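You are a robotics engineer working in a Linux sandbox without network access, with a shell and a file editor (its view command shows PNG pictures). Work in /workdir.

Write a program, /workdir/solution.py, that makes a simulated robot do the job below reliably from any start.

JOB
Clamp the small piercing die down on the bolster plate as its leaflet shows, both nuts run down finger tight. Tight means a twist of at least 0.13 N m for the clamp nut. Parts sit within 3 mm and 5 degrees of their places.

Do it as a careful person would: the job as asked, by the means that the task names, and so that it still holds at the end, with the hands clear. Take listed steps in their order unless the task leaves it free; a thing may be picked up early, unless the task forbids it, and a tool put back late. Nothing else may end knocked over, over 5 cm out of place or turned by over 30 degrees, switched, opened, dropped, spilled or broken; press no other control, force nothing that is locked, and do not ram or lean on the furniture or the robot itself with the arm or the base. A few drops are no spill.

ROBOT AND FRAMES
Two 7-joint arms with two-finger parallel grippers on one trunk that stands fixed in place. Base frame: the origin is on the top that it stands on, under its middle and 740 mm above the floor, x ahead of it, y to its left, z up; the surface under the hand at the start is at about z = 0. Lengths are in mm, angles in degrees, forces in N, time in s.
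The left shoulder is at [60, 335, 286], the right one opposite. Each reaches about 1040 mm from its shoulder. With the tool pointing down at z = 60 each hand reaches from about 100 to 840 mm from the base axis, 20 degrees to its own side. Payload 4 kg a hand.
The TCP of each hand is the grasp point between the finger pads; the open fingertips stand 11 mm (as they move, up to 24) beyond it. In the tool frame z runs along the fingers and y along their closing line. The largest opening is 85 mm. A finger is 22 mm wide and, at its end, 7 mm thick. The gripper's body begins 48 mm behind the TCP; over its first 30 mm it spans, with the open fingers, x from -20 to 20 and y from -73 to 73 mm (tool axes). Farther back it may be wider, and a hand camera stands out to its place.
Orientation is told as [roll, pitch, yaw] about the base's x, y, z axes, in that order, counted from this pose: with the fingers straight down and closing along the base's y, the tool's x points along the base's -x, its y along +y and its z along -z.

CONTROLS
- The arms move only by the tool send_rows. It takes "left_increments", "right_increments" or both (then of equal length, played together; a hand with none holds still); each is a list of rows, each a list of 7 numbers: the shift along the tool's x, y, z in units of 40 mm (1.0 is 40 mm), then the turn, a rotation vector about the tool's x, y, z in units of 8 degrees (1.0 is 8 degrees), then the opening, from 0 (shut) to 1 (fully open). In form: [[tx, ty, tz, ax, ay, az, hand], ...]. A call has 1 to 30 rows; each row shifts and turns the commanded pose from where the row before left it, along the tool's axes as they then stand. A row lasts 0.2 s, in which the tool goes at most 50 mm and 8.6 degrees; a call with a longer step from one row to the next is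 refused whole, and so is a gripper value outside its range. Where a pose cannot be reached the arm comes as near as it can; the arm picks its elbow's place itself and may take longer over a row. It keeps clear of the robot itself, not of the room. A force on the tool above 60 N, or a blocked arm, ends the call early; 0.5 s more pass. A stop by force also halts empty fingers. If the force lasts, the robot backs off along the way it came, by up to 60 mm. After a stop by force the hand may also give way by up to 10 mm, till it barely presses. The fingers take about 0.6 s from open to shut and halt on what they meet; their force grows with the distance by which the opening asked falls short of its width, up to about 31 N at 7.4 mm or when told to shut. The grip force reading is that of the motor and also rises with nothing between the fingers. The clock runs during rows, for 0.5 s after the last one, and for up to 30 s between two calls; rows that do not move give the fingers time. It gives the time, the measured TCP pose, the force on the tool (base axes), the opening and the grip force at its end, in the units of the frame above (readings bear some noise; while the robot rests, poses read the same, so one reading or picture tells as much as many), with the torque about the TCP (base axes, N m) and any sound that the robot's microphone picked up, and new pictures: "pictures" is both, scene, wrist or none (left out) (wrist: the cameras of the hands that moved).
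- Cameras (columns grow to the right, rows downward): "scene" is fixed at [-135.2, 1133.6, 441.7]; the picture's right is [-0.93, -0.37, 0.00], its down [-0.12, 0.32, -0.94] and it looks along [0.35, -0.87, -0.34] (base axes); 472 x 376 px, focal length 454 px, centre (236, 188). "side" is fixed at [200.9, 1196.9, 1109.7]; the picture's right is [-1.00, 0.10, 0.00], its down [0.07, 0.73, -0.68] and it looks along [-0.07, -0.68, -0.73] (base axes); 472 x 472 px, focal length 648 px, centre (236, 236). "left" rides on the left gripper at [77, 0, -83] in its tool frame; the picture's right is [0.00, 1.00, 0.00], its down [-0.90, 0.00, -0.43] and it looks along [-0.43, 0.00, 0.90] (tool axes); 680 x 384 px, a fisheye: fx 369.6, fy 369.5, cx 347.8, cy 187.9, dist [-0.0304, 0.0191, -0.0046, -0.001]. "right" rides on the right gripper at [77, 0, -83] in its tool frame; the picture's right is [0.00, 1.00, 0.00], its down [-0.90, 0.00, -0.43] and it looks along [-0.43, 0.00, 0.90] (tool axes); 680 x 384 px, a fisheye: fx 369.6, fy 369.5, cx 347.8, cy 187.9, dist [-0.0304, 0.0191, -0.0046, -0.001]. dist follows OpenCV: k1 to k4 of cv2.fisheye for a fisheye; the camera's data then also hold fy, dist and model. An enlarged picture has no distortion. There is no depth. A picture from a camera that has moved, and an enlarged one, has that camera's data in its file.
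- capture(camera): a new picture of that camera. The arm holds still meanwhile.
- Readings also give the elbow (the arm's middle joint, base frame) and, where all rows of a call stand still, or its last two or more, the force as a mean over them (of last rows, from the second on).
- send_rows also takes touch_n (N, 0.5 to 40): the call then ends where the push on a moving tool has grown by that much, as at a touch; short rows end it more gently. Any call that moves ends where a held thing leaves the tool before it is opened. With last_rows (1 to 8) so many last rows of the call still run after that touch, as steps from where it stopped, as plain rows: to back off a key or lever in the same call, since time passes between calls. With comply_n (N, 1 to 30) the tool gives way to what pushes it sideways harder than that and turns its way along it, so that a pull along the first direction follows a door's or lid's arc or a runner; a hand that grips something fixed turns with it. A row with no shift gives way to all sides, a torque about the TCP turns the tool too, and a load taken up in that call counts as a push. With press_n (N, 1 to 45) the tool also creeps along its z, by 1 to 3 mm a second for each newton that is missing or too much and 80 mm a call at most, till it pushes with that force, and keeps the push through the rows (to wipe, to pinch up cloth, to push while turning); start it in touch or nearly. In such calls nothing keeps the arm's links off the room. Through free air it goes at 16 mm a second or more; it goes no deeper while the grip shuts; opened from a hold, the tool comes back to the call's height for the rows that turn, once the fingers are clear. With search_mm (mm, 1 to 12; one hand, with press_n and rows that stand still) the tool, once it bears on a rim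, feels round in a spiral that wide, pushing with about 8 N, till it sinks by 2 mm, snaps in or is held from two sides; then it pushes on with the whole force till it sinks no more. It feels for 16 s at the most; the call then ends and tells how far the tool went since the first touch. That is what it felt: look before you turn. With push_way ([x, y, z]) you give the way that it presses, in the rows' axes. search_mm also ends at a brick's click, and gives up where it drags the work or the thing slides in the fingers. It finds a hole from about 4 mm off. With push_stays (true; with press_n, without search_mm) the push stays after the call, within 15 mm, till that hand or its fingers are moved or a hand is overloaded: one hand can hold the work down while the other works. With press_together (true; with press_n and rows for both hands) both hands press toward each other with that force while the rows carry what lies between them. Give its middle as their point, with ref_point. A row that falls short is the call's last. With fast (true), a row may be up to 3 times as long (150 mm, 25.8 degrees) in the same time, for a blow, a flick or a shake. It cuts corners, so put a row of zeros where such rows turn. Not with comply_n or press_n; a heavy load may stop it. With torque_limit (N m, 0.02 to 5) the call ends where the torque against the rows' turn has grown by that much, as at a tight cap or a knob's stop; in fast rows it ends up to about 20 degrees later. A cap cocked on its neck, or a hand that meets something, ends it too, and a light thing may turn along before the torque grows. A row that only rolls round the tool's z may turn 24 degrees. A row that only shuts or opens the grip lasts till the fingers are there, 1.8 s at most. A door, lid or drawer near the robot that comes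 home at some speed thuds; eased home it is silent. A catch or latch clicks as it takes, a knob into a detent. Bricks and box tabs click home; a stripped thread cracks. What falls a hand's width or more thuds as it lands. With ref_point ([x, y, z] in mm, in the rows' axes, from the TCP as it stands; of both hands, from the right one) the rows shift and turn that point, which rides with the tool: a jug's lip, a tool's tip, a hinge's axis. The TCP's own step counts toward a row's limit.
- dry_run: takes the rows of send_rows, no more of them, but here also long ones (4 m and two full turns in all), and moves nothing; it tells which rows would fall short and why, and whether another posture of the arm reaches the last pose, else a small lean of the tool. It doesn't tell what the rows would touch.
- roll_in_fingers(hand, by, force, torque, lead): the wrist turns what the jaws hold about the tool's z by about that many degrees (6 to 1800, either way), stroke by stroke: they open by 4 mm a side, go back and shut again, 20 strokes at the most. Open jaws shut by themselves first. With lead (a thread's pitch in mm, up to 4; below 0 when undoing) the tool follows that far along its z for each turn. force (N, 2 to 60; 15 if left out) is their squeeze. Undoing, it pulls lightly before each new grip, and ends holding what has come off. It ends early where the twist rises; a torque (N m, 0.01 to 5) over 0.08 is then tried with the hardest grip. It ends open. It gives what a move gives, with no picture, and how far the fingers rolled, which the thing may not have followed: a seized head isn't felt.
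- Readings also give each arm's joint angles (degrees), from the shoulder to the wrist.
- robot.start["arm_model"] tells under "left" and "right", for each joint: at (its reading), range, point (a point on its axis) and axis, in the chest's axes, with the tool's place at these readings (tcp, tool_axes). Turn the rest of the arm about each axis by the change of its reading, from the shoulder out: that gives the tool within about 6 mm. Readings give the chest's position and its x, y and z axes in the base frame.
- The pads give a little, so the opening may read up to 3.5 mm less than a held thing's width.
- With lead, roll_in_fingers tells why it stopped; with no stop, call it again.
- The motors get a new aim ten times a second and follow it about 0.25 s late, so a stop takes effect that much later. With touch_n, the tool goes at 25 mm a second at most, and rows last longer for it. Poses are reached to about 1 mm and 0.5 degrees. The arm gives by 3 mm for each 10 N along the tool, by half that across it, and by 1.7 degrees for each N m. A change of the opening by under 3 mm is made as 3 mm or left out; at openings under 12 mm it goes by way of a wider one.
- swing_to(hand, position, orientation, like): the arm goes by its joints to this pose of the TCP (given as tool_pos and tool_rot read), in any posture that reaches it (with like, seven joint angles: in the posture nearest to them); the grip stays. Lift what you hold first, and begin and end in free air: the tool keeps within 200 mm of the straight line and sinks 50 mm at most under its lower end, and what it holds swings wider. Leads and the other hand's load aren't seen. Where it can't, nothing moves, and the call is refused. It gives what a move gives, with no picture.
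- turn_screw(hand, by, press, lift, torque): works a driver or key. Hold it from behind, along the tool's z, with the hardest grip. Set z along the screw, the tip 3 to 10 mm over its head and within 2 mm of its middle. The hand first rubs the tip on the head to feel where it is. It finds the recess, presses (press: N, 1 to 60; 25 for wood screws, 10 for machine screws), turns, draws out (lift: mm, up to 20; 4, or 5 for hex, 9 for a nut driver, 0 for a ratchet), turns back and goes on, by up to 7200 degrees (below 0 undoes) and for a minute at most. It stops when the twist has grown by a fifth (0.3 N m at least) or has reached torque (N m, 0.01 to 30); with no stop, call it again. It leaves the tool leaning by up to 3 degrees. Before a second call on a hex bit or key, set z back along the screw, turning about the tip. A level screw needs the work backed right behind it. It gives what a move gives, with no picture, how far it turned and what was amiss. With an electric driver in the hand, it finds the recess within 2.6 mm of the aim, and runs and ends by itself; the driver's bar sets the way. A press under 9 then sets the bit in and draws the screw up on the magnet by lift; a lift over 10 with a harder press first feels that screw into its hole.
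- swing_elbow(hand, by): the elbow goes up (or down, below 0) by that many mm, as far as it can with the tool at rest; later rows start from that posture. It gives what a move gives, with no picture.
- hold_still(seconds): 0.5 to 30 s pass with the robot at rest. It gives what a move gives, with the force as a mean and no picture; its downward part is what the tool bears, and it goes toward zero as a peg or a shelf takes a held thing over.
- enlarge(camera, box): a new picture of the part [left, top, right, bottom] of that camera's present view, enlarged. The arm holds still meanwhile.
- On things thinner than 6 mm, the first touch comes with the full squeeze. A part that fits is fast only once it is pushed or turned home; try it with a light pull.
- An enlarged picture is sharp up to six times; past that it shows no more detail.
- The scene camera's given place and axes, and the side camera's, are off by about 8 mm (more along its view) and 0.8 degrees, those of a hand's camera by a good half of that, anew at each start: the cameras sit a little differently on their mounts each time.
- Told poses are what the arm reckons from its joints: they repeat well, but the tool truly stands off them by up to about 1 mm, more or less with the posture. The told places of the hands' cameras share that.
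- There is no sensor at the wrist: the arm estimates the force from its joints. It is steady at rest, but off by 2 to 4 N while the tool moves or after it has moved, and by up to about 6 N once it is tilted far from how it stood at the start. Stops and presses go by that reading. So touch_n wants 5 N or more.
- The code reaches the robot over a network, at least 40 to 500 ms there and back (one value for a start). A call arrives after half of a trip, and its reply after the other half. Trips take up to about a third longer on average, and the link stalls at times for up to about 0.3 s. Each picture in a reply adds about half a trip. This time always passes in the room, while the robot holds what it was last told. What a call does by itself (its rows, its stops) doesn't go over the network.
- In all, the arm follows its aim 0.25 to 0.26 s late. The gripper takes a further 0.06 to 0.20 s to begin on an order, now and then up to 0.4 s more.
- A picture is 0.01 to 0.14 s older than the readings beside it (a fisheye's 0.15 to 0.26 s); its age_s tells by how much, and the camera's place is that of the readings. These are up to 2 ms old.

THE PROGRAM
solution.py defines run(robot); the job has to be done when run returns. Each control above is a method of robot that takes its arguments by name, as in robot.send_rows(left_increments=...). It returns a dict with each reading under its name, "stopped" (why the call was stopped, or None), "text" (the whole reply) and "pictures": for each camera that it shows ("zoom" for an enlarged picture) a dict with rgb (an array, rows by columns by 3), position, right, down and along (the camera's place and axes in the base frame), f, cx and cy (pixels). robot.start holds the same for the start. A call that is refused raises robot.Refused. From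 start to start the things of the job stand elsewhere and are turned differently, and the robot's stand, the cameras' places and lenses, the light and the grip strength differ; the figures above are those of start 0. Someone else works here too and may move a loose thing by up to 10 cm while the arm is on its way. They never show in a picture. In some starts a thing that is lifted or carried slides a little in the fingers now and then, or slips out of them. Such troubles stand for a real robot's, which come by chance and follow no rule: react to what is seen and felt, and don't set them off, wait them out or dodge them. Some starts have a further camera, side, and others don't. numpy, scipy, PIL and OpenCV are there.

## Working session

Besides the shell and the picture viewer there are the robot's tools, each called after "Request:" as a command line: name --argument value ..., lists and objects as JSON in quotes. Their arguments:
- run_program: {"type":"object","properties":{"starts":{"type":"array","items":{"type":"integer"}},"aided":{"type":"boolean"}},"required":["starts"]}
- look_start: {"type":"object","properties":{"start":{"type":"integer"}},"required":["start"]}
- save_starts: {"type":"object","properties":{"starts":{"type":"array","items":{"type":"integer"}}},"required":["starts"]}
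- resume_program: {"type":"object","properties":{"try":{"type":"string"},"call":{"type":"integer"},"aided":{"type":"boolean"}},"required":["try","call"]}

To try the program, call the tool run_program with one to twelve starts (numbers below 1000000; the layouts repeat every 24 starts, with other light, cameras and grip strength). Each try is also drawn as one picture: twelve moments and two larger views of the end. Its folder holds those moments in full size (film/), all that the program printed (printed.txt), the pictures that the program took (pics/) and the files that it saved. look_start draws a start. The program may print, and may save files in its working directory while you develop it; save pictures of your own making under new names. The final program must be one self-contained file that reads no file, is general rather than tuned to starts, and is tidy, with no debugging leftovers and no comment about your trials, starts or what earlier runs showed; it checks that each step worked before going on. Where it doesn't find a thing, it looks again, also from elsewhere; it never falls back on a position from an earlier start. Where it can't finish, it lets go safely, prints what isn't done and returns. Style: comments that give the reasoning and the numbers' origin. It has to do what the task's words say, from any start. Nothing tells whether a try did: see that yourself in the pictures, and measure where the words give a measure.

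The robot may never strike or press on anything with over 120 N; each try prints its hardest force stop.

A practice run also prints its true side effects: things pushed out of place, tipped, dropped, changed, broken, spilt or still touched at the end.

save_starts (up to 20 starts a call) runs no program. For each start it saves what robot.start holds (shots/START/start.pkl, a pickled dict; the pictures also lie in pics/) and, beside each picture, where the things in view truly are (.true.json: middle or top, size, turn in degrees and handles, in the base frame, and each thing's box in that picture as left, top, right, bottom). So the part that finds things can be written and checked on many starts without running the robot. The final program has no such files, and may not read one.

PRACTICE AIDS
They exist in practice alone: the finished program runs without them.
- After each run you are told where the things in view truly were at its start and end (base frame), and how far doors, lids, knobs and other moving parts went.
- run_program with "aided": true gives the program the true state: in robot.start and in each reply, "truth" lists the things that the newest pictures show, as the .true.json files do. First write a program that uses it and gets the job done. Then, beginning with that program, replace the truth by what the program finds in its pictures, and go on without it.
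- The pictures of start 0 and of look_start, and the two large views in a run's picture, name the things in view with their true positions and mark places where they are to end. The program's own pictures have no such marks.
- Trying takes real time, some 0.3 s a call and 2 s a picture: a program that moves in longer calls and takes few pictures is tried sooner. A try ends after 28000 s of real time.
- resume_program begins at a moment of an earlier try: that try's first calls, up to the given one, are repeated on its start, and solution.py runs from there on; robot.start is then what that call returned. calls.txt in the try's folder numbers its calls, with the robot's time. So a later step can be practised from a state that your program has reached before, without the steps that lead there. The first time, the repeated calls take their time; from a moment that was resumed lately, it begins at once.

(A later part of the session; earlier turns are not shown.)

View /tmp/r.png

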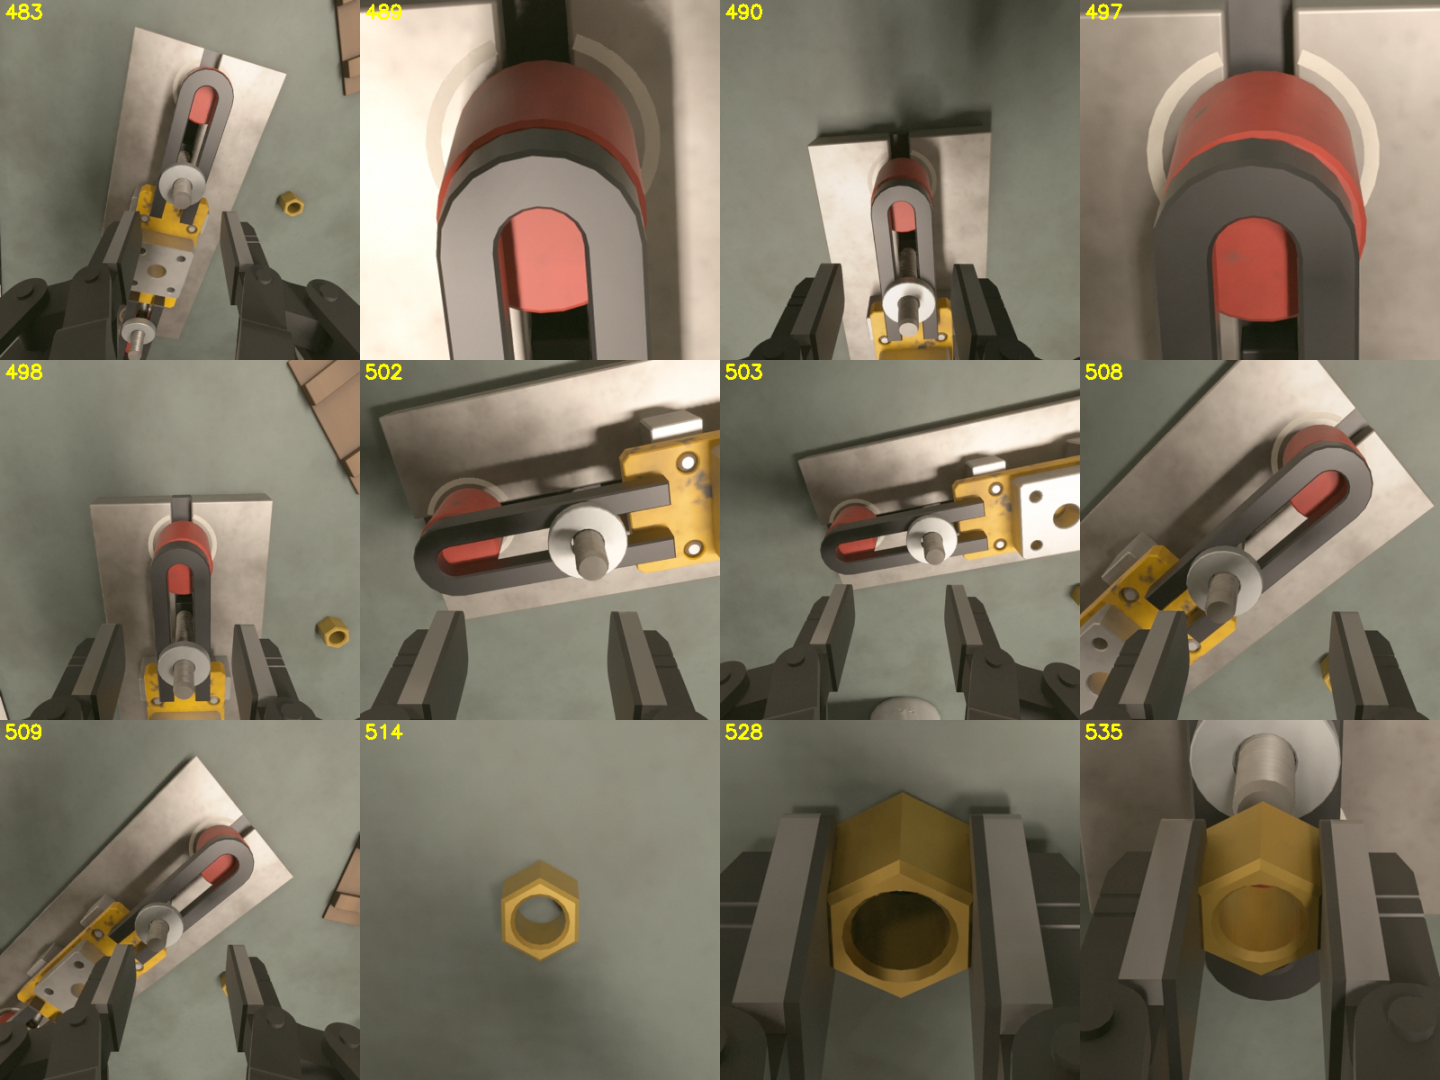

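```bash
cd /workdir && wc -l src/*.py solution.py && ls runs | tail -15
```

```text
   155 src/a_geometry.py
   178 src/b_shapes.py
   264 src/c_vision.py
   274 src/d_arm.py
   207 src/e_bench.py
   221 src/f_plan.py
   551 src/g_job.py
  1822 solution.py
  3672 total
040_start209
040_start210
040_start211
041_start212
041_start213
041_start214
041_start215
041_start216
041_start217
041_start218
041_start219
041_start220
041_start221
041_start222
041_start223
```

```bash
cd /workdir && cat src/c_vision.py
```

```text
# ---------------------------------------------------------------- seeing

# Brightness, red against green and yellow against blue.  The bench is green and the
# steel is not, so the second finds edges where both are equally bright.
OPPONENTS = np.array([[0.58, 1.75, 0.5], [0.58, -1.75, 0.5], [0.58, 0.0, -1.0]], np.float32)


def hue_of(rgb, least=0.33):
    """For each pixel: "red", "yellow" or "grey" (which takes in the green bench)."""
    red, green, blue = np.moveaxis(np.log(rgb + 6), -1, 0)
    # Paint and brass have about twice as much red as blue, or 1.5 times in glare; no colour
    # cast comes near that.  Green goes with the blue in red paint, with the red in the others.
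    return np.where(red - blue < least, "grey", np.where(red - green > 1.5 * (green - blue), "red", "yellow"))


class Shot:
    """An enlarged picture (a plain pinhole view) and where the hand stood for it."""

    def __init__(self, picture, tool, mount, fingers):
        self.rgb = picture["rgb"].astype(np.float32)
        # The lens blurs light, not pixel values: only in linear light is an edge where it is steepest.
        self.light = cv2.GaussianBlur((self.rgb / 255) ** 2.2, (0, 0), 1.0) @ OPPONENTS
        self.focal = picture["f"]
        self.centre = np.array([picture["cx"], picture["cy"]]) - 0.5    # counted from pixel middles
        self.tool, self.mount = tool, mount
        self.screens = moved_solids(tool, fingers)      # whatever is known to block the view

    @property
    def camera(self):
        return self.tool @ self.mount

    def behind(self, solids):
        """The same shot, with more things known to block the view."""
        shot = copy.copy(self)
        shot.screens = self.screens + solids
        return shot

    def pixels(self, seen):
        """Pixels of points given in the camera's frame."""
        return self.centre + self.focal * seen[..., :2] / np.maximum(seen[..., 2:], 1.0)

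    def inside(self, pixels, border):
        return ((pixels > border) & (pixels < np.array(self.rgb.shape[1::-1]) - 1 - border)).all(axis=-1)

    def grain(self, point):
        """Millimetres to a pixel at a point."""
        return max(apply(inv(self.camera), point)[2], 60.0) / self.focal

    def plan_view(self, level, low, high, step):
        """The picture laid out on a level plane (rows along y), and where that is valid."""
        x, y = np.meshgrid(np.arange(low[0], high[0], step), np.arange(low[1], high[1], step))
        points = np.dstack([x, y, np.full(x.shape, level)])
        pixels = self.pixels(apply(inv(self.camera), points)).astype(np.float32)
        blur = max(0.6, 0.45 * step / self.grain(points[len(x) // 2, x.shape[1] // 2]))
        view = cv2.remap(cv2.GaussianBlur(self.rgb, (0, 0), blur), pixels, None, cv2.INTER_LINEAR)
        some = points[::4, ::4]
        free = ~hidden(some.reshape(-1, 3), self.camera[:3, 3], self.screens, 1.5).reshape(some.shape[:2])
        free = np.kron(free, np.ones((4, 4), bool))[:len(x), :x.shape[1]]
        return view, free & self.inside(pixels, 2) & (norm(points - self.camera[:3, 3], axis=2) < 620)

    def hues(self, points):
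        """The colour at each point that is in view."""
        pixels = self.pixels(apply(inv(self.camera), points))
        pixels = pixels[self.inside(pixels, 0) & ~hidden(points, self.camera[:3, 3], self.screens, 0)]
        return hue_of(self.rgb[tuple(np.round(pixels[:, ::-1]).astype(int).T)])

    def edges_across(self, pixels, normals, reach):
        """Along each normal: the offset in pixels of the best edge within reach, and its strength."""
        offsets = np.arange(-reach - 1, reach + 1.01, 0.5)
        tangents = normals[:, ::-1] * [1, -1]
        across = pixels[:, None] + normals[:, None] * offsets[:, None]
        profile = np.mean([cv2.remap(self.light, (across + k * tangents[:, None]).astype(np.float32),
                                     None, cv2.INTER_CUBIC) for k in (-2, 0, 2)], axis=0)
        slope = norm(profile[:, 2:] - profile[:, :-2], axis=2)
        before, middle, after = slope[:, :-2], slope[:, 1:-1], slope[:, 2:]
        # Steps are weighed against the brightness, so that edges in the hand's shadow count too;
        # the 0.002 (a pixel value of 12) keeps the grain in black areas from counting.
        peaks = middle * ((middle > before) & (middle >= after)) / (abs(profile[:, 2:-2, 0]) + 0.002) ** 0.75
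        offsets = offsets[2:-2]
        best = np.arange(len(peaks)), np.argmax(peaks * np.exp(-(offsets / reach) ** 2), axis=1)
        bend = np.minimum(before[best] - 2 * middle[best] + after[best], -1e-9)
        return offsets[best[1]] + np.clip(0.25 * (before[best] - after[best]) / bend, -0.5, 0.5), peaks[best]


def edge_field(view, valid):
    """Edge directions as doubled angles: unit length at clear edges of either sign, else short.

    Steel shows dark or bright as the glare falls, so only directions can be relied on.
    """
    image = np.log(view + 12) @ OPPONENTS
    dx, dy = (cv2.Sobel(image, cv2.CV_32F, *order) / 8 for order in ((1, 0), (0, 1)))
    field = np.dstack([(dx * dx - dy * dy).sum(axis=2), 2 * (dx * dy).sum(axis=2)])
    power = norm(field, axis=2)
    valid = cv2.erode(valid.astype(np.uint8), np.ones((3, 3))) > 0
    floor = max(6 * np.median(power[valid]), 4e-4) if valid.any() else 1.0     # well over the grain
    return (field * (valid / (power + floor))[..., None]).astype(np.float32)


def search(shot, shape, low, high, step, floor=0.0, count=4):
    """The best places of a level shape with its middle between two corners: [(score, pose)]."""
    fallen = shape is not shape.part
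    pad = int((shape.radius + fallen * shape.height / 3) / step) + 3
    low, high = np.array(low, float), np.array(high, float)
    field = edge_field(*shot.plan_view(floor + shape.level, low - pad * step, high + pad * step, step))
    # Each turn tried moves the far end by at most two grid steps from the one before.
    turns = np.linspace(0, shape.period, int(np.radians(shape.period) * shape.radius / (2 * step)) + 1, False)
    score = np.full(np.array(field.shape[:2]) - 2 * pad, -1.0, np.float32)
    yaws, found = np.zeros_like(score), []
    for yaw in turns:
        marks = shape.marks(apply(inv(flat(*(low + high) / 2, floor, yaw)), shot.camera[:3, 3]))
        points, tangents = apply(flat(yaw=yaw), marks[:, :3]), apply(flat(yaw=yaw), marks[:, 3:])
        doubled = 2 * np.arctan2(tangents[:, 0], -tangents[:, 1])
        ways = np.c_[np.cos(doubled), np.sin(doubled)]
        # A fallen part shows mostly parallel edges; without their mean, mere stripes do not match it.
        weights = ways - fallen * ways.mean(axis=0)
        template = np.zeros((2 * pad + 1, 2 * pad + 1, 2), np.float32)
        cells = np.clip(np.round(points[:, :2] / step).astype(int), -pad, pad) + pad
        np.add.at(template, (cells[:, 1], cells[:, 0]), weights / (weights * ways).sum())
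        match = cv2.matchTemplate(field, template, cv2.TM_CCORR)
        yaws[match > score] = yaw
        score = np.maximum(score, match)
    for _ in range(count):
        row, column = np.unravel_index(np.argmax(score), score.shape)
        found.append((float(score[row, column]), flat(*(low + step * np.array([column, row])), floor,
                                                      yaws[row, column])))
        cv2.circle(score, (int(column), int(row)), int(0.45 * shape.size[1] / step) + 1, -1.0, -1)
    return found


def patches(shot, shape, low, high, step, floor):
    """Places between two corners where a patch of a shape's colour and size shows, however it lies."""
    view, valid = shot.plan_view(floor + shape.height / 2, low, high, step)
    # The washers' brown rest is nearly yellow, but duller than this.
    _, _, stats, middles = cv2.connectedComponentsWithStats((hue_of(view, 0.5) == shape.hue).astype(np.uint8))
    areas = stats[:, cv2.CC_STAT_AREA] * step ** 2 / (shape.size[0] * shape.size[1])
    return [flat(*(low + step * middle), floor) for middle, area in zip(middles[1:], areas[1:])
            if 0.35 < area < 3 and valid[int(middle[1]), int(middle[0])]]


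def align(shots, shape, arrange, spread, reaches):
    """Fit a shape's outline to the edges in some shots.

    arrange(x, shot) gives the poses of thing and camera for the unknowns x, which start
    at zero and are expected within `spread`.  Edges are sought within each of the
    `reaches` (mm) in turn.  Returns x and the share of the outline that found an edge.
    """
    spread = np.array(spread, float)
    x = np.zeros(len(spread))

    def project(x, shot, points):
        thing, camera = arrange(x, shot)
        return shot.pixels(apply(inv(camera) @ thing, points))

    for reach in reaches:
        slopes, misses, scales, tried = [], [], [], 0
        for shot in shots:
            thing, camera = arrange(x, shot)
            edges = shape.outline(apply(inv(thing), camera[:3, 3]))
            grain = shot.grain(apply(thing, shape.middle))
            span = float(np.ceil(max(2.0, reach / grain)))
            edges = edges[shot.inside(project(x, shot, edges[:, :3]), span + 4)
                          & ~hidden(apply(thing, edges[:, :3]), camera[:3, 3], shot.screens, 0.6)]
            if not len(edges):
                continue
            pixels = project(x, shot, edges[:, :3])
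            normals = (project(x, shot, edges[:, :3] + 0.1 * edges[:, 3:]) - pixels)[:, ::-1] * [1, -1]
            normals /= norm(normals, axis=1)[:, None] + 1e-9
            offset, strength = shot.edges_across(pixels, normals, span)
            clear = strength > 0.03
            slope = [((project(x + 0.01 * unit, shot, edges[:, :3]) - pixels) * normals).sum(axis=1) * 100
                     for unit in np.eye(len(x))]
            # An edge is good to half a pixel or half its chamfer, whichever is more.
            noise = max(0.5, 0.25 / grain)
            slopes.append(np.transpose(slope)[clear] / noise)
            misses.append(offset[clear] / noise)
            scales.append(np.full(clear.sum(), max(1.0, span / noise / 3)))
            tried += len(edges)
        if tried < 12:
            return x, 0.0
        slopes, misses, scales = np.vstack(slopes), np.concatenate(misses), np.concatenate(scales)
        change = np.zeros(len(x))
        for _ in range(6):
            # Outliers fade out, and neighbours err alike, so about eight points count as one.
            weight = 1 / (1 + ((misses - slopes @ change) / scales) ** 2) ** 2 / (8 * scales ** 2)
            change = np.linalg.solve(slopes.T * weight @ slopes + np.diag(spread ** -2.0),
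                                     slopes.T * weight @ misses - x / spread ** 2)
        x = x + change
    return x, float((abs(misses - slopes @ change) < 1.8).sum() / tried)


NARROWING = (3, 2, 1.2, 0.8, 0.4)           # down to less than the width of a chamfer


def refine(shots, shape, guess, spread, reaches=NARROWING):
    """The pose of a thing near a guess, and the share of its outline that was seen there."""
    middle = pose(shape.middle)
    x, share = align(shots, shape, lambda x, shot: (guess @ middle @ nudge(x) @ inv(middle), shot.camera),
                     spread, reaches)
    return guess @ middle @ nudge(x) @ inv(middle), share


ON_TABLE = (3, 3, 0.01, 0.01, 0.01, 4)      # spread of a pose that is known to stand level
AT_ANY_HEIGHT = (3, 3, 6, 0.01, 0.01, 4)    # of one that may have fallen on something
ANYHOW = (4, 4, 6, 8, 8, 4)                 # and of one that may lean on it


def best_fit(shots, shape, guess, spread=ON_TABLE, reaches=NARROWING):
    """Like refine.  A strap's top can be as dull as the bench, and the search then takes its
    lower edges for its upper ones; so it is also tried a little aside, and end for end."""
    guesses = [guess]
    if shape is STRAP:
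        guesses = [guess @ flat(x, y, 0, yaw) for yaw in (0, 180)
                   for x, y in ((0, 0), (0, 8), (0, -8), (8, 0), (-8, 0))]
    return max((refine(shots, shape, guess, spread, reaches) for guess in guesses), key=lambda fit: fit[1])


def right_colour(shot, shape, place):
    """Whether a thing there has the shape's colour, and a coloured one ends where it should."""
    own = shot.hues(apply(place, shape.paint))
    if not len(own) or (own == shape.hue).mean() < 0.6:
        return False
    around = shot.hues(apply(place, arc(0, 0, shape.level, 1.6 * shape.radius + 6, spacing=6)[:, :3]))
    return shape.hue == "grey" or (around == shape.hue).sum() < 0.4 * len(around)


def find_leaflet(shots):
    """The pose of the leaflet, or None.  It is found by its fold: a white strip that ends at dark bench."""
    step, pad = 3.0, np.array([24, 90])
    low, high = np.array([400.0, 0.0]), np.array([620.0, 420.0])
    views = [shot.plan_view(2.0, low - pad * step, high + pad * step, step) for shot in shots]
    views = [(np.log(view.min(axis=2) + 1), valid) for view, valid in views if valid.any()]
    # Exposures differ, so whiteness is counted from that of the bench, which fills most of each view.
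    white = sum(valid * np.clip(view - np.percentile(view[valid], 25), 0, 0.8) for view, valid in views)
    white = (white / np.maximum(sum(valid for _, valid in views), 1)).astype(np.float32)
    grid = np.dstack(np.meshgrid(*(step * np.arange(-n, n + 1) for n in pad), 0))
    best = (-np.inf, None)
    for yaw in np.arange(-14, 14.1, 1.0):
        x, y, _ = np.moveaxis(abs(apply(flat(yaw=-yaw), grid) * [1, 1, 0] + [100, 0, 0]), 2, 0)
        behind, before, within = abs(x - 106) < 5, abs(x - 94) < 5, y < LEAFLET.size[1] / 2
        template = (behind & within) * 1.0 - (before & within) - (behind & ~within & (y < 250))
        _, score, _, cell = cv2.minMaxLoc(cv2.matchTemplate(
            white, (template / (behind & within).sum()).astype(np.float32), cv2.TM_CCORR))
        best = max(best, (score, flat(*(low + step * np.array(cell)), 0, yaw)), key=lambda pair: pair[0])
    note('leaflet score', best[0])
    if best[0] < 0.2:                    # paper against bench gives about 0.5
        return None
    return refine(shots, LEAFLET, best[1], (3, 8, 0.01, 0.01, 0.3, 1), (12, 9, 7, 5, 4, 3, 2))[0]


def calibrate(shots, guess):
    """The camera's place on the hand and the bolster's pose, from views of it at several yaws.

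    An error of the mount turns with the hand, an error of the bolster's pose does not.
    Returns both and the share of the outline that fits them.
    """
    finds = [search(shot, BOLSTER, guess[:2, 3] - 24, guess[:2, 3] + 24, 2.0, count=1)[0][1] for shot in shots]
    yaw = yaw_of(guess) + np.median([wrap(yaw_of(find) - yaw_of(guess), 180) for find in finds])
    guess = flat(*np.mean(finds, axis=0)[:2, 3], 0, yaw)
    spread = (4, 4, 4, 0.6, 0.6, 0.6) + (3, 3, 0.3, 0.1, 0.1, 1.5)      # the bench top is at z = 0
    x, share = align(shots, BOLSTER, lambda x, shot: (guess @ nudge(x[6:]), shot.tool @ CAMERA @ nudge(x[:6])),
                     spread, (9, 7, 5, 4, 3, 2, 1.2, 0.8))
    return CAMERA @ nudge(x[:6]), guess @ nudge(x[6:]), share
```

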